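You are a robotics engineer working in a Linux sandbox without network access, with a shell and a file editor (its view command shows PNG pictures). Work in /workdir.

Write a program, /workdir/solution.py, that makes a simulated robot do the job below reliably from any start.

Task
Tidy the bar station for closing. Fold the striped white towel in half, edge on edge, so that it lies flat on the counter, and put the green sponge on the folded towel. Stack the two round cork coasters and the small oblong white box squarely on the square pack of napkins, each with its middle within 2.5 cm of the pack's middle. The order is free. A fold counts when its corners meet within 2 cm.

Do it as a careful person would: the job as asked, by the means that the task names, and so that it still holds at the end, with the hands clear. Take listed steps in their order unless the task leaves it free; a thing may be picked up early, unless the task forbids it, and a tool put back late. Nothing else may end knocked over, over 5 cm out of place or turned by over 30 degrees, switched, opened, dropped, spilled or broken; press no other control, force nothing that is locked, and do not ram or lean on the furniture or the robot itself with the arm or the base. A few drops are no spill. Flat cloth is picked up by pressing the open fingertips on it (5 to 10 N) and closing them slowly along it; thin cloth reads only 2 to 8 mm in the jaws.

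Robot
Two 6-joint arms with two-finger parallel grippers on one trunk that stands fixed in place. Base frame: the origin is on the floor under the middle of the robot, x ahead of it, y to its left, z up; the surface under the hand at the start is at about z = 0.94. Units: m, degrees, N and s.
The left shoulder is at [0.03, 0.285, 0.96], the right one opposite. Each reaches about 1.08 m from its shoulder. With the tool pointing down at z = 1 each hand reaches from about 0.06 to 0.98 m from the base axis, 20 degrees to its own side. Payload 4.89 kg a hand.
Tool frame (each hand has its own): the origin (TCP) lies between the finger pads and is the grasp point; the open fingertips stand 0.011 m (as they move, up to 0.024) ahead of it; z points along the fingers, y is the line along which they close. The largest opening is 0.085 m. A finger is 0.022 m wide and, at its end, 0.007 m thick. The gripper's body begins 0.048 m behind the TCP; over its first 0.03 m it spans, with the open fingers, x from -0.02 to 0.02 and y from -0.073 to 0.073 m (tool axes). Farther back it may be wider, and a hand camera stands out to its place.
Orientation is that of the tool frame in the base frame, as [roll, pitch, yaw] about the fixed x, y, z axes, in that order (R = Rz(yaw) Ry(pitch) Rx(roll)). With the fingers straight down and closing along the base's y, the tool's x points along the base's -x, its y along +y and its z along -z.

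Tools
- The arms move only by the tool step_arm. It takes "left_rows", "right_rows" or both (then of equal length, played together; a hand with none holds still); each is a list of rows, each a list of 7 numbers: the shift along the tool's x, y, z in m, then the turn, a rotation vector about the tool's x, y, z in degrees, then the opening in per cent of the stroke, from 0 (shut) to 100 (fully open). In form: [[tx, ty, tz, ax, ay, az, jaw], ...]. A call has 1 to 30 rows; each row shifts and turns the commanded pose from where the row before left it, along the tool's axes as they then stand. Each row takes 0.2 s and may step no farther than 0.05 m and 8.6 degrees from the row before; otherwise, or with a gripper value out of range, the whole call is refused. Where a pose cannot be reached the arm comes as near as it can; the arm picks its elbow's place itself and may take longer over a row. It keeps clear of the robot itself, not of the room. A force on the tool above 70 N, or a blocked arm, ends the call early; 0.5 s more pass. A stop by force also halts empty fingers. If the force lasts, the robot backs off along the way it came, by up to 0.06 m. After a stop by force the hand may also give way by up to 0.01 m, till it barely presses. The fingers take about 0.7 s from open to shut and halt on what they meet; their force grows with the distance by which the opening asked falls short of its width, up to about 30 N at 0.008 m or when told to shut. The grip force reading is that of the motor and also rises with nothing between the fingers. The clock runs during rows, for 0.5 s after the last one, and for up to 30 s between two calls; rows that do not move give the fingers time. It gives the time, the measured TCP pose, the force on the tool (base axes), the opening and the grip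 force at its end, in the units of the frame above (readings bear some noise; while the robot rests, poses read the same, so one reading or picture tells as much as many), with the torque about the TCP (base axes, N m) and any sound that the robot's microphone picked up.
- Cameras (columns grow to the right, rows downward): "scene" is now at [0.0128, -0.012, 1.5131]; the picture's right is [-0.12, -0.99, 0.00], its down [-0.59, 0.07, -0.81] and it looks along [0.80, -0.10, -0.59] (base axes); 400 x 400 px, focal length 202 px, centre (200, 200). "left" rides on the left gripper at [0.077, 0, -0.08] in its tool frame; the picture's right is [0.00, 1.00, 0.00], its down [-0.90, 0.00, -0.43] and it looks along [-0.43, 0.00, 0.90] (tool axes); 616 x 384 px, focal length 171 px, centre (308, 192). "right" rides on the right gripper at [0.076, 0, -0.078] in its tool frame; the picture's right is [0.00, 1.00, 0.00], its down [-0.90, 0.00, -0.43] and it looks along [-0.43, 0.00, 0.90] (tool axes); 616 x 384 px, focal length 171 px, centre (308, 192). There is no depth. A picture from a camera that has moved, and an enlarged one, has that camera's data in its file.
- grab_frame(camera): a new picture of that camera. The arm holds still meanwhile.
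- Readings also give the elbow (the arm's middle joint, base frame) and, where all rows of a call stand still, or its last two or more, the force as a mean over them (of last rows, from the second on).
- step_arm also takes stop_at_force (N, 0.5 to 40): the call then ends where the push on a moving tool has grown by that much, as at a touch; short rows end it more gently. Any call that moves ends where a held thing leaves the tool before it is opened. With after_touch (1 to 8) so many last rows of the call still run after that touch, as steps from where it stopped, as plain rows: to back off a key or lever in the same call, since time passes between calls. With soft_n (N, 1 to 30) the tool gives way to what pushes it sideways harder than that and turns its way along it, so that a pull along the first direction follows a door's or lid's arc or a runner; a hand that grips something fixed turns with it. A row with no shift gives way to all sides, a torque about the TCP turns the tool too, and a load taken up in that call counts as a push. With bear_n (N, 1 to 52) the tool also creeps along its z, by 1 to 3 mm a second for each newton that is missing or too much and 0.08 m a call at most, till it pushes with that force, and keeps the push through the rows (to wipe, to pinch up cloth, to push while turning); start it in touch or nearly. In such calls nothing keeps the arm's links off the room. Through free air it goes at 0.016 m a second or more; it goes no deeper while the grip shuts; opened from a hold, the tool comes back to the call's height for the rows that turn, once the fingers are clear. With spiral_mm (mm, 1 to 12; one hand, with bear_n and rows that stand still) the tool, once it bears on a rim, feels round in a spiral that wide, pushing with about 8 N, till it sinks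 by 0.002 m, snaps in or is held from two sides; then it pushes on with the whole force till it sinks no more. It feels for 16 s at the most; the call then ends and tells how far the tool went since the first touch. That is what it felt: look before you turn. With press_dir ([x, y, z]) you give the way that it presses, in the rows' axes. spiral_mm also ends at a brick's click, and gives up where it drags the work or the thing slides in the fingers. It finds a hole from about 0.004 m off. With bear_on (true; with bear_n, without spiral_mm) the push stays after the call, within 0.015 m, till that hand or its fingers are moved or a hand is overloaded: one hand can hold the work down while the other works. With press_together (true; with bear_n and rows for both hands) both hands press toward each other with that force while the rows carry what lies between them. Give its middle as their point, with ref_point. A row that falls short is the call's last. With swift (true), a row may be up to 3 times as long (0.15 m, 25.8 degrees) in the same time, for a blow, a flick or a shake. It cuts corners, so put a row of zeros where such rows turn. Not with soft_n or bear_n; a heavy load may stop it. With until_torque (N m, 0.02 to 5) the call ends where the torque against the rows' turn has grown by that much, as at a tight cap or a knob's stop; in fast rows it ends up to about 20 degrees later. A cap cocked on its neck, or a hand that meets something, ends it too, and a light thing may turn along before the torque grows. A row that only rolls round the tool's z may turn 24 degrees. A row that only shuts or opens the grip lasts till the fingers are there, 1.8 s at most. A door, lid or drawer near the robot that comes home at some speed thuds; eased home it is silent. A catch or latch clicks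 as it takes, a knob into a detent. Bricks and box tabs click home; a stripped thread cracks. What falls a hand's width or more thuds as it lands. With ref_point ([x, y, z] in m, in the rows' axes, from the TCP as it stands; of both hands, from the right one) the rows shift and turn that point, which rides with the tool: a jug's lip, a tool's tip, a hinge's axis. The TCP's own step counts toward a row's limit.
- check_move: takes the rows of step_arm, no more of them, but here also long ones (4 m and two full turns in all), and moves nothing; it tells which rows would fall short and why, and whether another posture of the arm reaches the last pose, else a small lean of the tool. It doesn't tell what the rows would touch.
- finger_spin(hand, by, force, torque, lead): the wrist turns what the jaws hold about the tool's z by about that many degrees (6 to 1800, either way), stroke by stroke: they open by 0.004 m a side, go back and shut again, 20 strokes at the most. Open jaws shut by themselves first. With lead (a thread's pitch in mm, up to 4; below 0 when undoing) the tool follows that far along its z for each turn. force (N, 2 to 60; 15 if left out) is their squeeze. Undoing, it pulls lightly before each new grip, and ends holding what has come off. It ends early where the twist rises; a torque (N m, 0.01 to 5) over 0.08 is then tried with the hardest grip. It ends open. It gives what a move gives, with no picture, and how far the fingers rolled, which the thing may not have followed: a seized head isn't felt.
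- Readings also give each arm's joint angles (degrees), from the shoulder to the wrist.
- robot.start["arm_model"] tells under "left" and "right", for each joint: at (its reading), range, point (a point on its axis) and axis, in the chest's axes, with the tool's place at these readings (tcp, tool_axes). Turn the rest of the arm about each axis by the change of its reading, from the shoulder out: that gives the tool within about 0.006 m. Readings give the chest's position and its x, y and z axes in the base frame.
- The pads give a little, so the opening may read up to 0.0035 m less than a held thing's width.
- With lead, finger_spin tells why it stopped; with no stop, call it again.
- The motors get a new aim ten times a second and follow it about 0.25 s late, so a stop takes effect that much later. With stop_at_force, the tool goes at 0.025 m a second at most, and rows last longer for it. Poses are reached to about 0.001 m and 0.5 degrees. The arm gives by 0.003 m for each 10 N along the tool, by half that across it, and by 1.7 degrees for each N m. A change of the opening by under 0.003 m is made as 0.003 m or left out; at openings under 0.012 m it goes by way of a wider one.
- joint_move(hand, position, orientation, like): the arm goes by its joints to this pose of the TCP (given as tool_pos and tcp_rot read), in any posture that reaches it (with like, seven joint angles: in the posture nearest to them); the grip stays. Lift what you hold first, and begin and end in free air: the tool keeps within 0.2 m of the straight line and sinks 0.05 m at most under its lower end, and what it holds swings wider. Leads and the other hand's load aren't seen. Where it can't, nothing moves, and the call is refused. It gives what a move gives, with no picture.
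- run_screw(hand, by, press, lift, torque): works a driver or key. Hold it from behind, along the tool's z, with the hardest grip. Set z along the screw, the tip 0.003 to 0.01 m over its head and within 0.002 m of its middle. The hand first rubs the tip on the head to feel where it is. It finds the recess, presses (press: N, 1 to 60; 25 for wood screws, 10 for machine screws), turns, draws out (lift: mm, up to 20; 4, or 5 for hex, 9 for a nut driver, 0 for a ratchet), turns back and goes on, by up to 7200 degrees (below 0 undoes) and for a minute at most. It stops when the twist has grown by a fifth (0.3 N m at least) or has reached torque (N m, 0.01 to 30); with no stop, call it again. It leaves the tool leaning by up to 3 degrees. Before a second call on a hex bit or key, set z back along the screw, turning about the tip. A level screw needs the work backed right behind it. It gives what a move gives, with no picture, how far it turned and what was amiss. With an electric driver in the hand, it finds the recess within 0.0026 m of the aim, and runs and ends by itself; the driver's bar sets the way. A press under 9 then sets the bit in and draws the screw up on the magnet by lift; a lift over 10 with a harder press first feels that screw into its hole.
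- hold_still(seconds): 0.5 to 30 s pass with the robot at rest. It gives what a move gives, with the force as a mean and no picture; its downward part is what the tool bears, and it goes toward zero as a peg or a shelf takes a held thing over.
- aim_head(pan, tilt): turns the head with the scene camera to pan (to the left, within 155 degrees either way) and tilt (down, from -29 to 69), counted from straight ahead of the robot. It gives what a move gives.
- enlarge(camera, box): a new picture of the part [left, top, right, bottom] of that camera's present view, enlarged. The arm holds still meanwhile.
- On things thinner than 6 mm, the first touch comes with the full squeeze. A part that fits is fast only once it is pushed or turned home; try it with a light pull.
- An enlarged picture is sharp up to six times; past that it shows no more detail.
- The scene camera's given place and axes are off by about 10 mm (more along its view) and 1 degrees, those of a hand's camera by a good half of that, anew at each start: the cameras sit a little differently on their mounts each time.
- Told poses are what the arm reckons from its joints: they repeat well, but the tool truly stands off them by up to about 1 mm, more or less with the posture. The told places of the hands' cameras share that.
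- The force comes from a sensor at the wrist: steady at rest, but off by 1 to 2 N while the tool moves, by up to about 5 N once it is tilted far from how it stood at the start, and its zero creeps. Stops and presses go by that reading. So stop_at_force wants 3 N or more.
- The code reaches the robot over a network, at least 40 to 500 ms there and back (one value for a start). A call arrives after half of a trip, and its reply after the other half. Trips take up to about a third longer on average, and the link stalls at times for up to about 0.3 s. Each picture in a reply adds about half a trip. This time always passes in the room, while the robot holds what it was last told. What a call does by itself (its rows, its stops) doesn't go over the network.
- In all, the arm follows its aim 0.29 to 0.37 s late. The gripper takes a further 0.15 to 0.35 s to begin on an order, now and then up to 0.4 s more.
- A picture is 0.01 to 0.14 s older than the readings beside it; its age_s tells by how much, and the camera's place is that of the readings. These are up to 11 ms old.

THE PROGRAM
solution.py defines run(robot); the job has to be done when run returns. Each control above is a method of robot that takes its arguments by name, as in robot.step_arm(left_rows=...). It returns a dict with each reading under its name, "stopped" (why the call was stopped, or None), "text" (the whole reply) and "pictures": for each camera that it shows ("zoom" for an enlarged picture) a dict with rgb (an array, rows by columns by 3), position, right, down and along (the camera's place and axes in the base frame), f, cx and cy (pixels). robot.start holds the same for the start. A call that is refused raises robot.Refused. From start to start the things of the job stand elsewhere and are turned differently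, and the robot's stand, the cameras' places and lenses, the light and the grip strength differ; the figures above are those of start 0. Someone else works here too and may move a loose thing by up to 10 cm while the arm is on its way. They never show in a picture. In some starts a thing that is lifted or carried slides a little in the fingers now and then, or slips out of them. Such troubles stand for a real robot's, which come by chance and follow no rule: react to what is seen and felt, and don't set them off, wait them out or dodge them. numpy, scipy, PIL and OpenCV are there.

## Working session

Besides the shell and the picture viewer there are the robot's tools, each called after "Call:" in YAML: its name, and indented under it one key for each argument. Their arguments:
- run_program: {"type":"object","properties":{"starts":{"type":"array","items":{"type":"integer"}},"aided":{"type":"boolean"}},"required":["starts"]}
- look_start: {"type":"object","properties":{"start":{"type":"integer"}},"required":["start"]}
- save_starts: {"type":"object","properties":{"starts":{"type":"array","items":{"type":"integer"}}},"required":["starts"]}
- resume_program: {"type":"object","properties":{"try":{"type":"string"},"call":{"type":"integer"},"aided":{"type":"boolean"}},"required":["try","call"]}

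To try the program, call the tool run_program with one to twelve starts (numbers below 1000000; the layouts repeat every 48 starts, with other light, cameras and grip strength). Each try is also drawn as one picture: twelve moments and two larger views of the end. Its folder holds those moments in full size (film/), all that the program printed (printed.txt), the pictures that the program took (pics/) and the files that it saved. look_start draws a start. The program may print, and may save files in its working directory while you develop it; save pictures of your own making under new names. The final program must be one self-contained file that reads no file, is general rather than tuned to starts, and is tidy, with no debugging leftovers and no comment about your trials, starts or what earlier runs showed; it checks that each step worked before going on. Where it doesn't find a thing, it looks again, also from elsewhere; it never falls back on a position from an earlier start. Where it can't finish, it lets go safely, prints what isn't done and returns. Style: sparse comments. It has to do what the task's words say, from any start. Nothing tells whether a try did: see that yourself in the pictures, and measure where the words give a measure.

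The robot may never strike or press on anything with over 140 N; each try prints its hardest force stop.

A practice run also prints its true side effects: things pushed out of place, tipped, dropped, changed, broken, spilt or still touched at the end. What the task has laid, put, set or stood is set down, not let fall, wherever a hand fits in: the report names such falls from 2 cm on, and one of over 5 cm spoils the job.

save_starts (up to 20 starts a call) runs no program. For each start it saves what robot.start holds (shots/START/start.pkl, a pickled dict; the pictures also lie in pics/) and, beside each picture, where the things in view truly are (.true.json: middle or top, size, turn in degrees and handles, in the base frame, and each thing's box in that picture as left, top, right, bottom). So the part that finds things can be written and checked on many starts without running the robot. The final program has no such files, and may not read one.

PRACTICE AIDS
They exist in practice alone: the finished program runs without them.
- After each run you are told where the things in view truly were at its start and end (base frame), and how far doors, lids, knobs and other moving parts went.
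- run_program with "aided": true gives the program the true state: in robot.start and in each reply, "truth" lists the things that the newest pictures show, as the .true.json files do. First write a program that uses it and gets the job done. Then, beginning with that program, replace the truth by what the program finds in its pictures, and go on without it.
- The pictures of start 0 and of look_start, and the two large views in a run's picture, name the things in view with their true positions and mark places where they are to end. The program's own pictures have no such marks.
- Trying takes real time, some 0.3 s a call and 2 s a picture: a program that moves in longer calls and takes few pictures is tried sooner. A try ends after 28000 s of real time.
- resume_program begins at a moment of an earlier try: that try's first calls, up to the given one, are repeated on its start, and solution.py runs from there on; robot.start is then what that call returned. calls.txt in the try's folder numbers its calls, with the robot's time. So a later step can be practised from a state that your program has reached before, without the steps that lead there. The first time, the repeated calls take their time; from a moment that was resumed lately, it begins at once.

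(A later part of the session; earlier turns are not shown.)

View /workdir/m1.png

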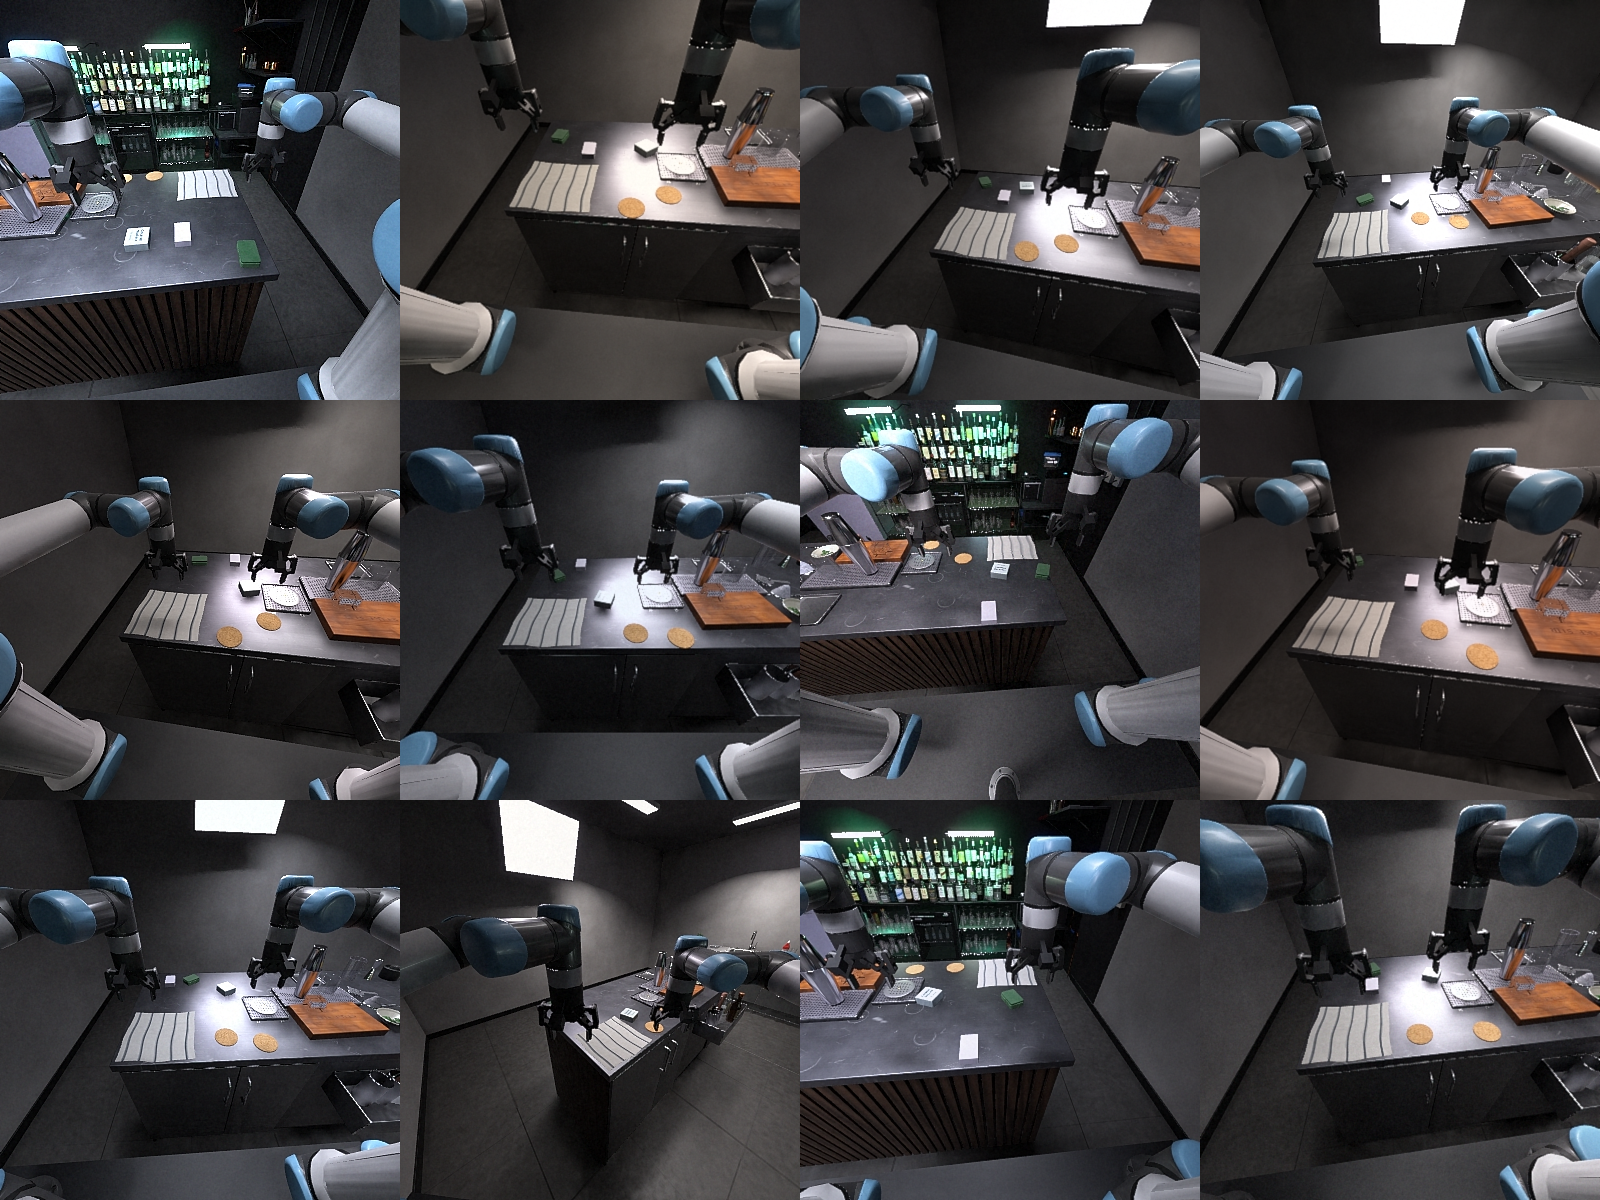

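```bash
mkdir -p /workdir/dev && cd /workdir && cat > dev/base.py <<'E'
import numpy as np, time, json, pickle
from scipy.spatial.transform import Rotation as Rot
np.set_printoptions(precision=4, suppress=True, linewidth=160)
Z = np.array([0, 0, 1.0])
def unit(v):
    v = np.asarray(v, float); return v / np.linalg.norm(v)
def rotv(axis, deg):
    return Rot.from_rotvec(unit(axis) * np.radians(deg)).as_matrix()
def down(yaw=0, tilt=0, tdir=0):
    """fingers down; camera side faces yaw+180; fingers lean by tilt toward tdir"""
    R = rotv(Z, yaw) @ np.diag([-1.0, 1, -1])
    t = np.radians(tdir)
    return rotv([np.sin(t), -np.cos(t), 0], tilt) @ R
class Bot:
    def __init__(s, robot):
        s.r = robot; s.last = robot.start
        s.jaw = {h: 100*min(1,s.last[h+'_grip_width']/0.085) for h in ('left','right')}
    def pose(s, h):
        return np.array(s.last[h + '_tool_pos']), Rot.from_euler('xyz', s.last[h + '_tcp_rot'], degrees=True).as_matrix()
    def call(s, name, **k):
        t=time.time()
        o = getattr(s.r, name)(**k)
        if 'left_tool_pos' in o: s.last = o
        s.dt=time.time()-t
        return o
    def rows(s, h, path):
        p, R = s.pose(h); out = []
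        for q, Q, j in path:
            out.append([*(R.T @ (q - p)), *np.degrees(Rot.from_matrix(R.T @ Q).as_rotvec()), j])
            p, R = q, Q
        s.jaw[h] = path[-1][2]
        return [[float(x) for x in r] for r in out]
    def move(s, step=0.045, turn=8, n=None, hold=0, **kw):
        goals = {h: kw.pop(h) for h in ('left', 'right') if h in kw}
        full = {}; m = 1
        for h, g in goals.items():
            p, R = s.pose(h); g = list(g) + [None] * (3 - len(g))
            q = p if g[0] is None else np.array(g[0], float); Q = R if g[1] is None else g[1]; j = s.jaw[h] if g[2] is None else g[2]
            w = Rot.from_matrix(R.T @ Q).as_rotvec()
            m = max(m, int(np.ceil(np.linalg.norm(q - p) / step)), int(np.ceil(np.degrees(np.linalg.norm(w)) / turn)))
            full[h] = (p, R, s.jaw[h], q, w, j)
        m = max(m, n or 1)
        paths = {h: [(p + (q - p) * t, R @ Rot.from_rotvec(w * t).as_matrix(), j0 + (j - j0) * t) for t in list(np.arange(1, m + 1) / m)+[1]*hold] for h, (p, R, j0, q, w, j) in full.items()}
        return s.play(paths, **kw)
    def play(s, paths, **kw):
        rows = {h: s.rows(h, P) for h, P in paths.items()}
        m = len(next(iter(rows.values())))
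        for i in range(0, m, 30):
            o = s.call('step_arm', **{h + '_rows': r[i:i + 30] for h, r in rows.items()}, **kw)
            if o['stopped']: break
        return o
    def show(s, tag, *hs):
        o = s.last
        for h in hs:
            print(f"[{o['time']:.1f} {s.dt:.1f}s] {tag} {h} p={o[h+'_tool_pos']} r={o[h+'_tcp_rot']} F={o[h+'_force']} T={o[h+'_wrist_torque']} w={o[h+'_grip_width']} g={o[h+'_grasp_force']} stop={o['stopped']}")
def things(o, name):
    return [t for t in o['truth'] if t['name'] == name]
E
cat > dev/e1.py <<'E'
def run(robot):
    b = Bot(robot)
    print(str(robot.start['truth'])[:300])
    cs = sorted(things(robot.start, 'coaster'), key=lambda t: t['centre'][1])
    c = np.array(cs[0]['centre'])
    print(c)
    h = 'right'
    R = down(0)
    d = 0.0285 + 0.011
    o = b.move(right=([c[0]-d, c[1], 1.0], R, 100)); b.show('above', h)
    print(o['text']); print(o.keys(), list(o.get('pictures', {})))
    o = b.call('grab_frame', camera='right'); print(b.dt, o.keys(), o['text'])
    b.move(right=([c[0]-d, c[1], 0.965], R, 100)); b.show('low', h)
    o=b.move(right=([c[0]-d, c[1], 0.94], R, 100), step=0.002, stop_at_force=4); b.show('touch', h)
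    print(o['text'])
    p,_ = b.pose(h)
    b.move(right=(p+[0,0,0.003], R, 100)); b.show('up', h)
    b.call('grab_frame', camera='right')
    for j in (96, 92, 85):
        b.move(right=(None, None, j), hold=3); b.show(f'jaw{j}', h)
    o=b.call('grab_frame', camera='right'); print(things(o,'coaster'))
    b.move(right=(p+[0,0,0.06], R), step=0.01); b.show('lift', h)
    o=b.call('grab_frame', camera='right'); print(things(o,'coaster'))
    o=b.call('enlarge', camera='right', box=[208,120,408,320]); print(b.dt,{k:(v if k!='rgb' else v.shape) for k,v in o['pictures']['zoom'].items()})
E
cat dev/base.py dev/e1.py > solution.py
```

```text
(no output)
```

Call:
run_program:
  starts: [1]
  aided: true

```text
start 1: the program ran to its end; ended at 16 s after 13 calls; force stops 0; side effects: none; picture: runs/005_start1/film.png
truly, at the start (base frame, m): bar towel middle [0.594, 0.232, 0.941], its own corners [[0.739, 0.074, 0.941], [0.742, 0.375, 0.941], [0.458, 0.383, 0.941], [0.456, 0.082, 0.943]], 100% lying open; mixing counter top [0.81, -0.6, 0.94], turned 90.0 degrees; coaster middle [0.489, -0.07, 0.943], turned 16.0 degrees; napkin pack middle [0.867, -0.147, 0.96], turned 131.0 degrees; coaster middle [0.568, -0.216, 0.943], turned -56.0 degrees; cocktail pick box middle [0.833, 0.128, 0.955], turned 90.0 degrees; sponge middle [0.952, 0.298, 0.956]; rinser plate middle [0.745, -0.288, 0.963], slid to -0.0 (shut 0.0, open 0.006)
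truly, at the end (base frame, m): bar towel middle [0.594, 0.232, 0.941], its own corners [[0.739, 0.074, 0.941], [0.742, 0.375, 0.941], [0.458, 0.383, 0.941], [0.456, 0.082, 0.943]], 100% lying open; mixing counter top [0.81, -0.6, 0.94], turned 90.0 degrees; coaster middle [0.489, -0.07, 0.943], turned 16.0 degrees; napkin pack middle [0.867, -0.147, 0.96], turned 131.0 degrees; coaster middle [0.575, -0.216, 0.943], turned -58.0 degrees; cocktail pick box middle [0.833, 0.128, 0.955], turned 90.0 degrees; sponge middle [0.952, 0.298, 0.956]; rinser plate middle [0.745, -0.288, 0.963], slid to -0.0 (shut 0.0, open 0.006); ice block middle [0.69, -0.508, 1.01], turned 85.0 degrees; cutting board middle [0.629, -0.584, 0.96], turned 92.0 degrees; shaker tin middle [0.825, -0.525, 1.05], turned 90.0 degrees
truly, parts that move: rinser plate slides from 0 (shut) to 6 (open) mm: -0 at the start, -0 to -0 on the way, -0 at the end; narrow cupboard door turns from 0 (shut) to 100 (open) degrees: 0 at the start, 0 to 0 on the way, 0 at the end
e row's line, as far along as the tool got
time: 5.9
left_tool_pos: [0.4916, 0.2691, 1.2413]
left_tcp_rot: [180.0, 0.0, -180.0]
left_force: [0.2, -0.1, -0.2]
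left_wrist_torque: [0.03, 0.01, 0.0]
left_grip_width: 0.0852
left_grasp_force: 0.0
left_joint angles: [2.2, -5.6, 0.0, 80.8, 75.1, 90.0, 2.3]
left_elbow: [0.0181, 0.4152, 1.3829]
right_tool_pos: [0.5289, -0.2162, 0.9509]
right_tcp_rot: [180.0, 0.0, -179.9]
right_force: [0.9, -0.4, 0.9]
right_wrist_torque: [0.05, 0.12, 0.03]
right_grip_width: 0.0852
right_grasp_force: 0.3
right_joint angles: [8.3, 6.8, 0.0, 112.1, 118.8, 90.0, 8.2]
right_elbow: [0.1092, -0.406, 1.382]
right joints allow a turn about the tool's z of: [160.0, -180.0]
chest position: [-0.0001, 0.0001, 0.9599]
chest axes: [[1.0, 0.0, 0.0], [0.0, 1.0, 0.0], [0.0, 0.0, 1.0]]
head pan, tilt: [5.0, 46.9]
stopped in row 9 (right hand): the force on the tool changed by as much as was asked; the commanded pose now lies on the row's line, as far along as the tool got
[6.9 1.2s] up right p=[0.529, -0.2159, 0.954] r=[180.0, 0.0, -179.9] F=[0.7, 0.2, -0.2] T=[-0.03, 0.09, 0.0] w=0.0852 g=0.1 stop=None
[8.8 1.5s] jaw96 right p=[0.5289, -0.216, 0.9539] r=[179.9, 0.5, -179.9] F=[0.7, 0.0, -0.2] T=[0.0, 0.1, 0.01] w=0.0824 g=0.0 stop=None
[10.4 1.7s] jaw92 right p=[0.5289, -0.216, 0.9539] r=[179.9, 0.5, -180.0] F=[0.8, -0.1, -0.1] T=[0.01, 0.11, 0.0] w=0.0784 g=0.1 stop=None
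[12.4 2.3s] jaw85 right p=[0.5286, -0.216, 0.9559] r=[179.9, 0.4, -179.9] F=[-0.3, -0.4, 3.9] T=[-0.02, 0.12, -0.03] w=0.0712 g=2.2 stop=None
[{'name': 'coaster', 'centre': [0.489, -0.07, 0.943], 'size': [0.1, 0.1, 0.006], 'yaw': 16.0, 'tilt': 0, 'foot_top_z': [0.94, 0.946]}, {'name': 'coaster', 'centre': [0.574, -0.216, 0.943], 'size': [0.1, 0.1, 0.006], 'yaw': -58.0, 'tilt': 0, 'foot_top_z': [0.94, 0.946]}]
[14.8 2.1s] lift right p=[0.5295, -0.216, 1.009] r=[180.0, 0.0, 179.5] F=[1.0, -0.3, -0.3] T=[0.04, 0.14, -0.01] w=0.0732 g=0.1 stop=None
[{'name': 'coaster', 'centre': [0.489, -0.07, 0.943], 'size': [0.1, 0.1, 0.006], 'yaw': 16.0, 'tilt': 0, 'foot_top_z': [0.94, 0.946]}, {'name': 'coaster', 'centre': [0.575, -0.216, 0.943], 'size': [0.1, 0.1, 0.006], 'yaw': -58.0, 'tilt': 0, 'foot_top_z': [0.94, 0.946]}]
0.8017356395721436 {'position': array([ 0.4528, -0.2165,  1.0882]), 'right': array([ 0.007 ,  1.    , -0.0006]), 'down': array([ 0.9024, -0.0061,  0.4309]), 'along': array([ 0.4309, -0.0035, -0.9024]), 'f': 328.3, 'cx': 308.0, 'cy': 138.2, 'age_s': 0.027, 'rgb': (384, 616, 3)}
```

```bash
cd /workdir; ls -R runs/005_start1 | head -60; head -c 2500 runs/005_start1/printed.txt; cat runs/005_start1/calls.txt | cut -c1-150
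```

```text
runs/005_start1:
calls.txt
film
film.png
pics
printed.txt
solution.py

runs/005_start1/film:
00_0s.png
01_0s.png
02_6s.png
03_6s.png
04_6s.png
05_6s.png
06_12s.png
07_12s.png
08_12s.png
09_12s.png
10_16s.png
11_16s.png

runs/005_start1/pics:
000_left.json
000_left.png
000_right.json
000_right.png
000_scene.json
000_scene.png
002_right.json
002_right.png
007_right.json
007_right.png
012_right.json
012_right.png
014_right.json
014_right.png
015_zoom.json
015_zoom.png
[{'name': 'bar towel', 'centre': [0.594, 0.232, 0.941], 'corners': [[0.458, 0.383, 0.941], [0.456, 0.082, 0.943], [0.739, 0.074, 0.941], [0.742, 0.375, 0.941]], 'top_z': 0.943, 'own_corners': [[0.739, 0.074, 0.941], [0.742, 0.375, 0.941], [0.458, 0.383, 0.941], [0.456, 0.082, 0.943]], 'lies_open': 1
[ 0.568 -0.216  0.943]
[1.9 1.6s] above right p=[0.5284, -0.2162, 1.0003] r=[179.9, -0.2, -179.9] F=[0.3, 0.5, 0.3] T=[-0.06, 0.04, 0.0] w=0.0852 g=0.1 stop=None
time: 1.9
left_tool_pos: [0.4915, 0.2691, 1.2414]
left_tcp_rot: [180.0, 0.0, -180.0]
left_force: [0.4, -0.2, 0.1]
left_wrist_torque: [0.03, 0.06, 0.01]
left_grip_width: 0.0852
left_grasp_force: 0.1
left_joint angles: [2.2, -5.6, 0.0, 80.8, 75.2, 90.0, 2.3]
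left_elbow: [0.0181, 0.4152, 1.3829]
right_tool_pos: [0.5284, -0.2162, 1.0003]
right_tcp_rot: [179.9, -0.2, -179.9]
right_force: [0.3, 0.5, 0.3]
right_wrist_torque: [-0.06, 0.04, 0.0]
right_grip_width: 0.0852
right_grasp_force: 0.1
right_joint angles: [8.2, 3.8, 0.0, 107.4, 111.0, 89.9, 8.2]
right_elbow: [0.0871, -0.409, 1.384]
right joints allow a turn about the tool's z of: [160.0, -180.0]
chest position: [-0.0002, 0.0001, 0.9599]
chest axes: [[1.0, 0.0, 0.0001], [0.0, 1.0, 0.0], [-0.0001, 0.0, 1.0]]
head pan, tilt: [5.0, 46.9]
dict_keys(['stopped', 'text', 'time', 'left_tool_pos', 'left_tcp_rot', 'left_force', 'left_wrist_torque', 'left_grip_width', 'left_grasp_force', 'left_joint angles', 'left_elbow', 'right_tool_pos', 'right_tcp_rot', 'right_force', 'right_wrist_torque', 'right_grip_width', 'right_grasp_force', 'right_joint angles', 'right_elbow', "right joints allow a turn about the tool's z of", 'chest position', 'chest axes', 'head pan, tilt', 'truth', 'pictures']) []
0.7123980522155762 dict_keys(['stopped', 'text', 'taken', 'truth', 'pictures']) taken
[3.3 0.9s] low right p=[0.5284, -0.2159, 0.965] r=[-180.0, -0.1, -180.0] F=[0.8, -0.2, -0.2] T=[0.03, 0.11, 0.01] w=0.0852 g=0.1 stop=None
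[5.9 1.9s] touch right p=[0.5289, -0.2162, 0.9509] r=[180.0, 0.0, -179.9] F=[0.9, -0.4, 0.9] T=[0.05, 0.12, 0.03] w=0.0852 g=0.3 stop=stopped in row 9 (right hand): the force on the tool changed by as much as was asked; the commanded pose now lies on the row's line, as far along as the tool got
time: 5.9
left_tool_pos: [0.4916, 0.2691, 1.2413]
left_tcp_rot: [180.0, 0.0, -180.0]
left_force: [0.2, -0.1, -0.2]
left_wrist_torque: [0.03, 0.01, 0.0]
left_grip_width: 0.0852
left_grasp_force: 0.0
left_joint angles: [2.2, -5.6, 0.0, 80.8, 75.1, 90.0, 2.3]
left_elbow1 1.9 s step_arm
2 2.1 s grab_frame
3 3.3 s step_arm
4 5.9 s step_arm
5 6.9 s step_arm
6 7.1 s grab_frame
7 8.8 s step_arm
8 10.4 s step_arm
9 12.4 s step_arm
10 12.7 s grab_frame
11 14.8 s step_arm
12 15.0 s grab_frame
13 15.3 s enlarge
```

View /workdir/runs/005_start1/film.png

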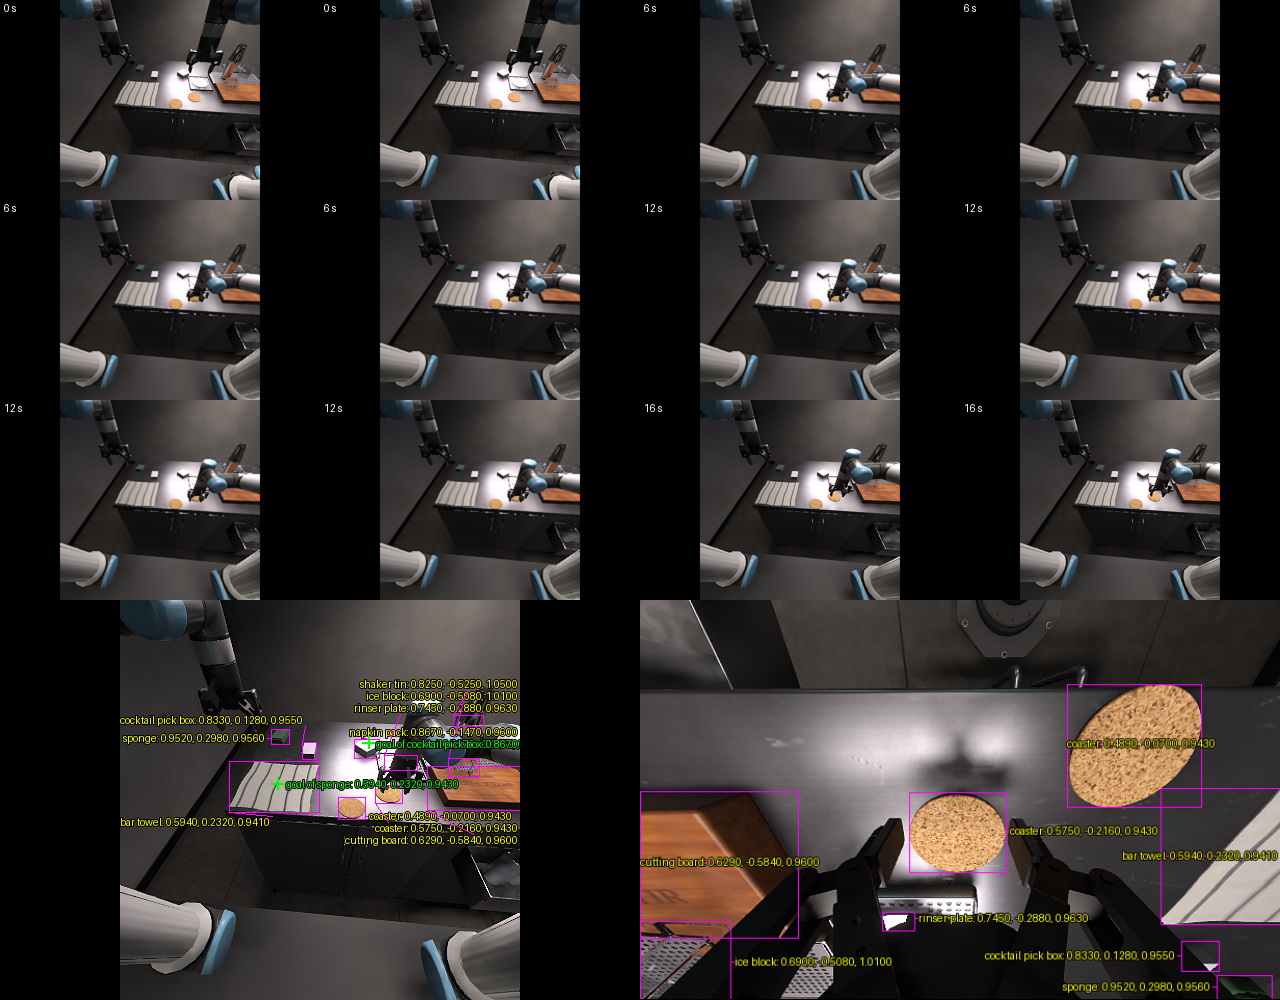

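```bash
cd /workdir; cat > dev/mont.py <<'E'
import sys
from PIL import Image, ImageDraw
out=sys.argv[1]; cols=int(sys.argv[2]); sc=float(sys.argv[3]); fs=sys.argv[4:]
ims=[Image.open(f).convert('RGB') for f in fs]
ims=[i.resize((int(i.width*sc),int(i.height*sc)),Image.LANCZOS) for i in ims]
w=max(i.width for i in ims); h=max(i.height for i in ims)
W=Image.new('RGB',(w*cols,h*((len(ims)+cols-1)//cols)))
for k,im in enumerate(ims):
    ImageDraw.Draw(im).text((3,3),fs[k].split('/')[-1],fill=(255,255,0)); W.paste(im,(w*(k%cols),h*(k//cols)))
W.save(out)
E
python3 dev/mont.py m1.png 2 1 runs/005_start1/pics/{007_right,012_right}.png
```

```text
(no output)
```

View /workdir/m1.png

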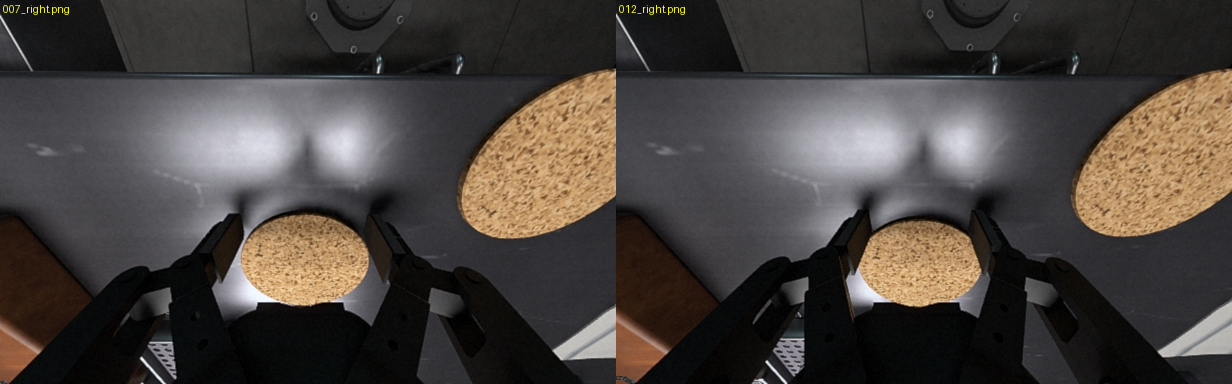

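```bash
cd /workdir && cat > dev/e2.py <<'E'
def touch(b, h, R, xy, jaw, z0=0.99):
    b.move(**{h:([xy[0], xy[1], z0], R, jaw)}, n=4)
    b.move(**{h:([xy[0], xy[1], 0.92], R)}, step=0.003, stop_at_force=3)
    b.show(f'touch j{jaw}', h)
    p,_ = b.pose(h)
    b.move(**{h:([xy[0], xy[1], z0], R)})
    return p
def run(robot):
    b = Bot(robot)
    cs = sorted(things(robot.start, 'coaster'), key=lambda t: t['centre'][1])
    c = np.array(cs[0]['centre'])
    h = 'right'
    xy=(0.68,-0.04)
    b.move(right=([*xy,1.05],down(0)))
    for j in (100,75,50,25,0):
        touch(b,h,down(0),xy,j,0.975)
    for t,d in ((15,0),(30,0),(45,0),(15,90),(30,90),(45,90)):
        print(t,d); touch(b,h,down(0,t,d),xy,0,0.98)
    b.move(right=([*xy,0.975],down(0)))
    b.move(right=([*xy,0.92],down(0)), step=0.003, stop_at_force=3)
    b.move(right=(None,None), n=3, bear_n=15); b.show('bear',h)
    p,_=b.pose(h)
    b.move(right=(p+[0,0.02,0],None), n=8, bear_n=15); b.show('drag',h)
    b.move(right=(p+[0,0.02,0.05],None))
    b.move(right=([c[0]-0.05, c[1], 1.0], down(0), 100))
    b.move(right=([c[0]-0.05, c[1], 0.9535], down(0), 100))
    b.move(right=([c[0]-0.03, c[1], 0.9535], down(0), 100),step=0.003); b.show('push',h)
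    o=b.call('grab_frame', camera='right'); print(things(o,'coaster'))
    b.move(right=(None, None, 92), hold=3); b.show('jaw', h)
    o=b.call('grab_frame', camera='right'); print(things(o,'coaster'))
    b.move(right=([c[0]-0.03, c[1], 1.0], down(0)),step=0.01); b.show('lift',h)
    o=b.call('grab_frame', camera='right'); cs=sorted(things(o, 'coaster'), key=lambda t: t['centre'][1]); print(cs)
    c = np.array(cs[1]['centre'])
    # two hands
    RL=down(-90,5,-90); RR=down(90,5,90)
    b.move(left=([c[0],c[1]+0.16,1.05],RL,50), right=([c[0],c[1]-0.16,1.05],RR,50)); b.show('pre','left','right')
    b.move(left=([c[0],c[1]+0.068,0.98],RL,50), right=([c[0],c[1]-0.068,0.98],RR,50)); b.show('pre','left','right')
    b.call('grab_frame', camera='scene')
    P={}
    for h,s,R in (('left',1,RL),('right',-1,RR)):
        b.move(**{h:([c[0],c[1]+s*0.068,0.93],R)}, step=0.003, stop_at_force=3); b.show('touch',h)
        P[h]=b.pose(h)[0]+[0,0,0.001]
        b.move(**{h:(P[h],R)})
    o=b.move(left=(P['left']-[0,0.01,0],RL), right=(P['right']+[0,0.01,0],RR),n=4); b.show('near','left','right')
    o=b.call('step_arm',left_rows=[[0,0,0,0,0,0,50]]*8,right_rows=[[0,0,0,0,0,0,50]]*8,bear_n=6,press_together=True); b.show('press','left','right'); print(o['text'][-300:])
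    o=b.move(left=(b.pose('left')[0]+[0,0,0.03],RL), right=(b.pose('right')[0]+[0,0,0.03],RR),n=6,bear_n=6,press_together=True); b.show('lift','left','right'); print(o['text'][-300:])
    o=b.call('grab_frame', camera='right'); print(things(o,'coaster'))
    o=b.move(left=(b.pose('left')[0]+[0.2,0.05,0],RL), right=(b.pose('right')[0]+[0.2,0.05,0],RR),n=16,bear_n=6,press_together=True); b.show('carry','left','right'); print(o['text'][-300:])
    o=b.call('grab_frame', camera='right'); print(things(o,'coaster'))
    b.call('grab_frame', camera='scene')
E
sed -i "s/stop={o\['stopped'\]}/stop={(o['stopped'] or '')[:90]}/" dev/base.py
cat dev/base.py dev/e2.py > solution.py
```

```text
(no output)
```

Call:
run_program:
  starts: [1]
  aided: true

```text
start 1: the program ran to its end; ended at 101 s after 61 calls; force stops 0; side effects: coaster is still touched; picture: runs/006_start1/film.png
truly, at the start (base frame, m): bar towel middle [0.594, 0.232, 0.941], its own corners [[0.739, 0.074, 0.941], [0.742, 0.375, 0.941], [0.458, 0.383, 0.941], [0.456, 0.082, 0.943]], 100% lying open; mixing counter top [0.81, -0.6, 0.94], turned 90.0 degrees; coaster middle [0.489, -0.07, 0.943], turned 16.0 degrees; napkin pack middle [0.867, -0.147, 0.96], turned 131.0 degrees; coaster middle [0.568, -0.216, 0.943], turned -56.0 degrees; cocktail pick box middle [0.833, 0.128, 0.955], turned 90.0 degrees; sponge middle [0.952, 0.298, 0.956]; rinser plate middle [0.745, -0.288, 0.963], slid to -0.0 (shut 0.0, open 0.006)
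truly, at the end (base frame, m): bar towel middle [0.594, 0.232, 0.941], its own corners [[0.739, 0.074, 0.941], [0.742, 0.375, 0.941], [0.458, 0.383, 0.941], [0.456, 0.082, 0.943]], 100% lying open; mixing counter top [0.81, -0.6, 0.94], turned 90.0 degrees; coaster middle [0.689, -0.02, 0.972], turned 17.0 degrees; napkin pack middle [0.867, -0.147, 0.96], turned 131.0 degrees; coaster middle [0.582, -0.218, 0.943], turned -55.0 degrees; cocktail pick box middle [0.833, 0.128, 0.955], turned 90.0 degrees; sponge middle [0.952, 0.298, 0.956]; rinser plate middle [0.745, -0.288, 0.963], slid to -0.0 (shut 0.0, open 0.006); ice block middle [0.69, -0.508, 1.01], turned 85.0 degrees
truly, parts that move: rinser plate slides from 0 (shut) to 6 (open) mm: -0 at the start, -0 to -0 on the way, -0 at the end
 -0.0126, 0.9641] r=[-179.9, 5.0, 89.9] F=[-0.2, 0.4, 0.1] T=[-0.05, -0.01, -0.01] w=0.0424 g=0.0 stop=
[91.1 1.4s] near right p=[0.4879, -0.1287, 0.9643] r=[-179.7, 5.1, -90.0] F=[0.3, -0.3, -0.7] T=[0.06, 0.03, 0.02] w=0.0424 g=0.1 stop=
[93.5 2.3s] press left p=[0.4895, -0.0139, 0.9641] r=[-179.8, 4.7, 89.9] F=[-0.9, 6.7, 0.5] T=[0.06, 0.03, -0.03] w=0.0432 g=1.1 stop=
[93.5 2.3s] press right p=[0.4889, -0.1271, 0.9644] r=[-179.6, 4.7, -89.9] F=[0.9, -6.4, -0.7] T=[-0.07, -0.05, -0.1] w=0.0428 g=1.2 stop=
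ight_elbow: [0.0969, -0.4009, 1.3831]
left joints allow a turn about the tool's z of: [110.0, -230.0]
right joints allow a turn about the tool's z of: [240.0, -100.0]
chest position: [-0.0001, 0.0001, 0.9599]
chest axes: [[1.0, 0.0, 0.0], [0.0, 1.0, 0.0], [0.0, 0.0, 1.0]]
head pan, tilt: [5.0, 46.9]
[95.5 2.3s] lift left p=[0.4893, -0.0136, 0.9933] r=[179.9, 5.0, 90.1] F=[-1.9, 5.9, 0.0] T=[0.12, 0.0, -0.12] w=0.0432 g=1.6 stop=
[95.5 2.3s] lift right p=[0.4887, -0.1272, 0.994] r=[-180.0, 4.8, -90.1] F=[2.0, -6.1, -0.4] T=[-0.1, -0.01, -0.1] w=0.0428 g=1.1 stop=
right_elbow: [0.0851, -0.405, 1.3839]
left joints allow a turn about the tool's z of: [110.0, -230.0]
right joints allow a turn about the tool's z of: [240.0, -100.0]
chest position: [-0.0001, 0.0001, 0.9599]
chest axes: [[1.0, 0.0, 0.0], [0.0, 1.0, 0.0], [0.0, 0.0, 1.0]]
head pan, tilt: [5.0, 46.9]
[{'name': 'coaster', 'centre': [0.489, -0.071, 0.972], 'size': [0.1, 0.1, 0.006], 'yaw': 17.0, 'tilt': 0, 'foot_top_z': [0.969, 0.976]}, {'name': 'coaster', 'centre': [0.582, -0.218, 0.943], 'size': [0.1, 0.1, 0.006], 'yaw': -55.0, 'tilt': 0, 'foot_top_z': [0.94, 0.946]}]
[99.8 5.2s] carry left p=[0.689, 0.0366, 0.9937] r=[180.0, 5.1, 90.1] F=[-1.9, 4.5, 0.1] T=[0.1, -0.06, -0.09] w=0.0432 g=1.1 stop=
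[99.8 5.2s] carry right p=[0.6886, -0.0767, 0.9944] r=[180.0, 4.9, -89.9] F=[1.2, -5.3, 0.2] T=[-0.02, -0.05, -0.07] w=0.0428 g=1.6 stop=
0.2627, -0.354, 1.3281]
left joints allow a turn about the tool's z of: [100.0, -240.0]
right joints allow a turn about the tool's z of: [250.0, -100.0]
chest position: [-0.0001, 0.0001, 0.9599]
chest axes: [[1.0, 0.0001, 0.0001], [-0.0001, 1.0, 0.0], [-0.0001, 0.0, 1.0]]
head pan, tilt: [5.0, 46.9]
[{'name': 'coaster', 'centre': [0.689, -0.02, 0.972], 'size': [0.1, 0.1, 0.006], 'yaw': 17.0, 'tilt': 1, 'foot_top_z': [0.969, 0.976]}, {'name': 'coaster', 'centre': [0.582, -0.218, 0.943], 'size': [0.1, 0.1, 0.006], 'yaw': -55.0, 'tilt': 0, 'foot_top_z': [0.94, 0.946]}]
```

```bash
cd /workdir; cut -c1-210 $(ls -d runs/*|tail -1)/printed.txt | sed 's/stop=stopped in.*/STOP/'
```

```text
[6.8 1.6s] touch j100 right p=[0.6805, -0.0395, 0.9509] r=[180.0, 0.0, -179.9] F=[0.5, 0.0, 0.8] T=[0.02, 0.09, 0.01] w=0.0852 g=0.1 STOP
[11.8 1.5s] touch j75 right p=[0.6803, -0.0395, 0.9582] r=[180.0, 0.0, -179.9] F=[0.1, -0.2, 0.6] T=[0.0, 0.07, 0.0] w=0.0636 g=0.6 STOP
[16.9 1.2s] touch j50 right p=[0.6798, -0.0399, 0.9621] r=[180.0, 0.0, -179.9] F=[1.0, -0.5, 0.9] T=[0.06, 0.1, 0.02] w=0.0428 g=0.1 STOP
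[22.5 1.2s] touch j25 right p=[0.6805, -0.0396, 0.9642] r=[-180.0, 0.0, 179.6] F=[0.2, -0.1, 1.1] T=[0.0, 0.01, 0.03] w=0.0208 g=0.1 STOP
[27.5 1.4s] touch j0 right p=[0.6801, -0.0398, 0.9637] r=[180.0, 0.0, -179.9] F=[0.4, 0.3, 0.9] T=[-0.05, 0.08, 0.02] w=0.0 g=19.3 STOP
15 0
[32.2 1.5s] touch j0 right p=[0.6806, -0.0406, 0.9658] r=[-179.9, 14.8, 179.8] F=[0.8, 0.4, 0.6] T=[-0.05, 0.19, 0.0] w=0.0 g=19.0 STOP
30 0
[36.9 1.5s] touch j0 right p=[0.6806, -0.0404, 0.9661] r=[-179.9, 29.8, -179.6] F=[1.2, 0.4, -0.3] T=[-0.05, 0.12, -0.01] w=0.0 g=19.9 STOP
45 0
[41.8 2.0s] touch j0 right p=[0.68, -0.0401, 0.9647] r=[179.5, 44.9, 179.7] F=[1.7, 1.1, -0.7] T=[-0.1, 0.05, -0.1] w=0.0 g=19.3 STOP
15 90
[47.0 1.8s] touch j0 right p=[0.68, -0.04, 0.9641] r=[165.1, 0.1, -180.0] F=[-0.6, -0.1, -0.1] T=[0.03, -0.09, 0.0] w=0.0 g=20.1 STOP
30 90
[52.0 1.8s] touch j0 right p=[0.6806, -0.0402, 0.9627] r=[149.8, -0.3, 179.8] F=[-1.4, -0.2, -0.8] T=[0.08, -0.18, -0.04] w=0.0 g=19.2 STOP
45 90
[57.2 1.8s] touch j0 right p=[0.6807, -0.0398, 0.9604] r=[135.0, -0.2, -179.9] F=[-1.9, 1.0, -2.1] T=[0.18, -0.23, -0.12] w=0.0 g=19.1 STOP
[63.6 1.1s] bear right p=[0.6795, -0.0402, 0.9638] r=[179.7, 0.0, -179.9] F=[-1.6, -1.1, 14.1] T=[-0.04, 0.13, 0.0] w=0.0 g=19.2 stop=
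[66.1 2.1s] drag right p=[0.681, -0.0229, 0.9639] r=[-179.7, 0.1, -179.9] F=[0.2, -9.6, 16.4] T=[-0.1, 0.27, 0.07] w=0.0 g=19.8 stop=
[72.7 1.7s] push right p=[0.5381, -0.2163, 0.9538] r=[179.7, 0.1, 179.9] F=[0.0, -0.7, 0.3] T=[0.09, 0.01, 0.0] w=0.0852 g=0.0 stop=
[{'name': 'coaster', 'centre': [0.489, -0.07, 0.943], 'size': [0.1, 0.1, 0.006], 'yaw': 16.0, 'tilt': 0, 'foot_top_z': [0.94, 0.946]}, {'name': 'coaster', 'centre': [0.574, -0.217, 0.943], 'size': [0.1, 0.1, 0.
[75.2 1.5s] jaw right p=[0.5381, -0.2163, 0.954] r=[179.8, 0.1, 179.9] F=[0.4, -0.9, 1.0] T=[0.04, 0.07, -0.01] w=0.0772 g=0.2 stop=
[{'name': 'coaster', 'centre': [0.489, -0.07, 0.943], 'size': [0.1, 0.1, 0.006], 'yaw': 16.0, 'tilt': 0, 'foot_top_z': [0.94, 0.946]}, {'name': 'coaster', 'centre': [0.582, -0.218, 0.943], 'size': [0.1, 0.1, 0.
[77.3 1.6s] lift right p=[0.5387, -0.2161, 1.0] r=[179.7, 0.2, 179.9] F=[0.5, 0.1, -0.6] T=[-0.02, 0.06, 0.0] w=0.0772 g=0.1 stop=
[{'name': 'coaster', 'centre': [0.582, -0.218, 0.943], 'size': [0.1, 0.1, 0.006], 'yaw': -55.0, 'tilt': 0, 'foot_top_z': [0.94, 0.946]}, {'name': 'coaster', 'centre': [0.489, -0.07, 0.943], 'size': [0.1, 0.1, 0
[80.9 2.4s] pre left p=[0.4887, 0.0899, 1.0502] r=[-179.9, 5.0, 90.2] F=[0.4, 0.1, 0.2] T=[-0.01, 0.05, 0.01] w=0.0424 g=0.1 stop=
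[80.9 2.4s] pre right p=[0.4893, -0.2297, 1.0496] r=[179.8, 4.6, -90.1] F=[0.3, -0.4, -0.4] T=[0.04, 0.03, 0.01] w=0.0424 g=0.0 stop=
[82.3 1.2s] pre left p=[0.489, -0.0026, 0.9802] r=[-179.9, 4.9, 89.9] F=[-0.1, 0.7, 0.5] T=[-0.09, 0.0, 0.0] w=0.0424 g=0.1 stop=
[82.3 1.2s] pre right p=[0.4877, -0.1376, 0.9801] r=[179.8, 4.9, -90.1] F=[0.4, -0.4, -0.3] T=[0.06, 0.05, 0.01] w=0.0424 g=0.0 stop=
[85.0 1.7s] touch left p=[0.4896, -0.0024, 0.9627] r=[-179.9, 5.0, 89.9] F=[0.0, -0.1, 1.0] T=[0.02, 0.01, 0.01] w=0.0424 g=0.3 STOP
[88.4 1.8s] touch right p=[0.4879, -0.1381, 0.9632] r=[179.8, 5.0, -90.1] F=[0.3, -0.2, 1.0] T=[0.02, 0.02, 0.03] w=0.0424 g=0.2 STOP
[91.1 1.4s] near left p=[0.4898, -0.0126, 0.9641] r=[-179.9, 5.0, 89.9] F=[-0.2, 0.4, 0.1] T=[-0.05, -0.01, -0.01] w=0.0424 g=0.0 stop=
[91.1 1.4s] near right p=[0.4879, -0.1287, 0.9643] r=[-179.7, 5.1, -90.0] F=[0.3, -0.3, -0.7] T=[0.06, 0.03, 0.02] w=0.0424 g=0.1 stop=
[93.5 2.3s] press left p=[0.4895, -0.0139, 0.9641] r=[-179.8, 4.7, 89.9] F=[-0.9, 6.7, 0.5] T=[0.06, 0.03, -0.03] w=0.0432 g=1.1 stop=
[93.5 2.3s] press right p=[0.4889, -0.1271, 0.9644] r=[-179.6, 4.7, -89.9] F=[0.9, -6.4, -0.7] T=[-0.07, -0.05, -0.1] w=0.0428 g=1.2 stop=
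ight_elbow: [0.0969, -0.4009, 1.3831]
left joints allow a turn about the tool's z of: [110.0, -230.0]
right joints allow a turn about the tool's z of: [240.0, -100.0]
chest position: [-0.0001, 0.0001, 0.9599]
chest axes: [[1.0, 0.0, 0.0], [0.0, 1.0, 0.0], [0.0, 0.0, 1.0]]
head pan, tilt: [5.0, 46.9]
[95.5 2.3s] lift left p=[0.4893, -0.0136, 0.9933] r=[179.9, 5.0, 90.1] F=[-1.9, 5.9, 0.0] T=[0.12, 0.0, -0.12] w=0.0432 g=1.6 stop=
[95.5 2.3s] lift right p=[0.4887, -0.1272, 0.994] r=[-180.0, 4.8, -90.1] F=[2.0, -6.1, -0.4] T=[-0.1, -0.01, -0.1] w=0.0428 g=1.1 stop=
right_elbow: [0.0851, -0.405, 1.3839]
left joints allow a turn about the tool's z of: [110.0, -230.0]
right joints allow a turn about the tool's z of: [240.0, -100.0]
chest position: [-0.0001, 0.0001, 0.9599]
chest axes: [[1.0, 0.0, 0.0], [0.0, 1.0, 0.0], [0.0, 0.0, 1.0]]
head pan, tilt: [5.0, 46.9]
[{'name': 'coaster', 'centre': [0.489, -0.071, 0.972], 'size': [0.1, 0.1, 0.006], 'yaw': 17.0, 'tilt': 0, 'foot_top_z': [0.969, 0.976]}, {'name': 'coaster', 'centre': [0.582, -0.218, 0.943], 'size': [0.1, 0.1, 
[99.8 5.2s] carry left p=[0.689, 0.0366, 0.9937] r=[180.0, 5.1, 90.1] F=[-1.9, 4.5, 0.1] T=[0.1, -0.06, -0.09] w=0.0432 g=1.1 stop=
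[99.8 5.2s] carry right p=[0.6886, -0.0767, 0.9944] r=[180.0, 4.9, -89.9] F=[1.2, -5.3, 0.2] T=[-0.02, -0.05, -0.07] w=0.0428 g=1.6 stop=
0.2627, -0.354, 1.3281]
left joints allow a turn about the tool's z of: [100.0, -240.0]
right joints allow a turn about the tool's z of: [250.0, -100.0]
chest position: [-0.0001, 0.0001, 0.9599]
chest axes: [[1.0, 0.0001, 0.0001], [-0.0001, 1.0, 0.0], [-0.0001, 0.0, 1.0]]
head pan, tilt: [5.0, 46.9]
[{'name': 'coaster', 'centre': [0.689, -0.02, 0.972], 'size': [0.1, 0.1, 0.006], 'yaw': 17.0, 'tilt': 1, 'foot_top_z': [0.969, 0.976]}, {'name': 'coaster', 'centre': [0.582, -0.218, 0.943], 'size': [0.1, 0.1, 0
```

```bash
cd /workdir; cat > dev/truth.py <<'E'
import json,pickle,numpy as np
def truth(i):
    th={}
    for c in ['scene','left','right']:
        for t in json.load(open(f'/workdir/shots/{i}/pics/000_{c}.true.json'))['things']:
            th[(t['name'],tuple(t.get('centre',t.get('top',[]))))]=t
    return list(th.values())
def start(i): return pickle.load(open(f'/workdir/shots/{i}/start.pkl','rb'))
E
cat > dev/others.py <<'E'
from truth import *
seen={}
for i in range(48):
    T=truth(i); tw=[t for t in T if t['name']=='bar towel'][0]
    k=np.array(tw['corners']); e=k[1]-k[0]; a=np.arctan2(e[1],e[0])+np.pi/2
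    R=np.array([[np.cos(a),np.sin(a)],[-np.sin(a),np.cos(a)]])
    for t in T:
        c=np.array(t.get('centre',t.get('top')))
        seen.setdefault(t['name'],[]).append([*(R@(c[:2]-tw['centre'][:2])),c[2]])
        if len(seen[t['name']])==1: print({k:v for k,v in t.items() if k not in('box','own_corners','corners')})
for n,v in seen.items():
    v=np.array(v); print(n,len(v),v.min(0).round(3),v.max(0).round(3))
E
cd dev; python3 others.py; cd ..; python3 dev/mont.py m1.png 2 1.3 shots/30/pics/000_{right,left}.png shots/10/pics/000_left.png shots/23/pics/000_right.png
```

```text
{'name': 'bar towel', 'centre': [0.956, -0.131, 0.941], 'top_z': 0.943, 'lies_open': 1.0}
{'name': 'mixing counter', 'top': [0.74, 0.7, 0.94], 'size': [1.96, 0.7], 'yaw': -90.0}
{'name': 'coaster', 'centre': [1.065, 0.153, 0.943], 'size': [0.1, 0.1, 0.006], 'yaw': 76.0, 'tilt': 0, 'foot_top_z': [0.94, 0.946]}
{'name': 'napkin pack', 'centre': [0.558, 0.174, 0.96], 'size': [0.085, 0.085, 0.04], 'yaw': -180.0, 'tilt': 0, 'foot_top_z': [0.94, 0.98]}
{'name': 'cocktail pick box', 'centre': [0.57, 0.008, 0.955], 'size': [0.06, 0.1, 0.03], 'yaw': -90.0, 'tilt': 0, 'foot_top_z': [0.94, 0.97]}
{'name': 'sponge', 'centre': [0.449, -0.214, 0.956], 'top_z': 0.972}
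{'name': 'rinser plate', 'centre': [0.745, -0.288, 0.963], 'handles': [[0.779, -0.248, 0.965]], 'moves': 'slides', 'axis': [0.0, 0.0, -1.0], 'now': -0.0, 'shut_open': [0.0, 0.006]}
{'name': 'ice block', 'centre': [0.64, -0.608, 1.01], 'size': [0.075, 0.061, 0.061], 'yaw': 85.0, 'tilt': 0, 'foot_top_z': [0.98, 1.041]}
{'name': 'small shaker tin', 'centre': [0.775, -0.575, 1.183], 'size': [0.082, 0.08, 0.128], 'yaw': 90.0, 'tilt': 0, 'foot_top_z': [1.119, 1.247]}
{'name': 'cutting board', 'centre': [0.629, -0.584, 0.96], 'size': [0.35, 0.205, 0.04], 'yaw': 92.0, 'tilt': 0, 'foot_top_z': [0.94, 0.98]}
{'name': 'shaker tin', 'centre': [0.775, -0.525, 1.05], 'size': [0.092, 0.09, 0.175], 'yaw': 90.0, 'tilt': 0, 'foot_top_z': [0.962, 1.137]}
{'name': 'drip grate', 'top': [0.782, -0.615, 0.962], 'size': [0.38, 0.15], 'yaw': 90.0}
bar towel 48 [0.    0.    0.941] [0.    0.    0.941]
mixing counter 23 [ 0.222 -0.831  0.94 ] [ 0.222 -0.83   0.94 ]
coaster 96 [-0.107 -0.572  0.943] [ 0.131 -0.217  0.943]
napkin pack 48 [-0.029 -0.393  0.96 ] [ 0.4   -0.086  0.96 ]
cocktail pick box 48 [ 0.202 -0.342  0.955] [0.536 0.083 0.955]
sponge 47 [ 0.206 -0.178  0.956] [0.506 0.136 0.956]
rinser plate 42 [ 0.154 -0.519  0.963] [ 0.154 -0.518  0.963]
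ice block 24 [ 0.101 -0.739  1.01 ] [ 0.101 -0.738  1.01 ]
small shaker tin 16 [ 0.236 -0.754  1.183] [ 0.236 -0.754  1.183]
cutting board 8 [ 0.04  -0.815  0.96 ] [ 0.04  -0.815  0.96 ]
shaker tin 10 [ 0.236 -0.754  1.05 ] [ 0.236 -0.754  1.05 ]
drip grate 1 [ 0.244 -0.844  0.962] [ 0.244 -0.844  0.962]
```

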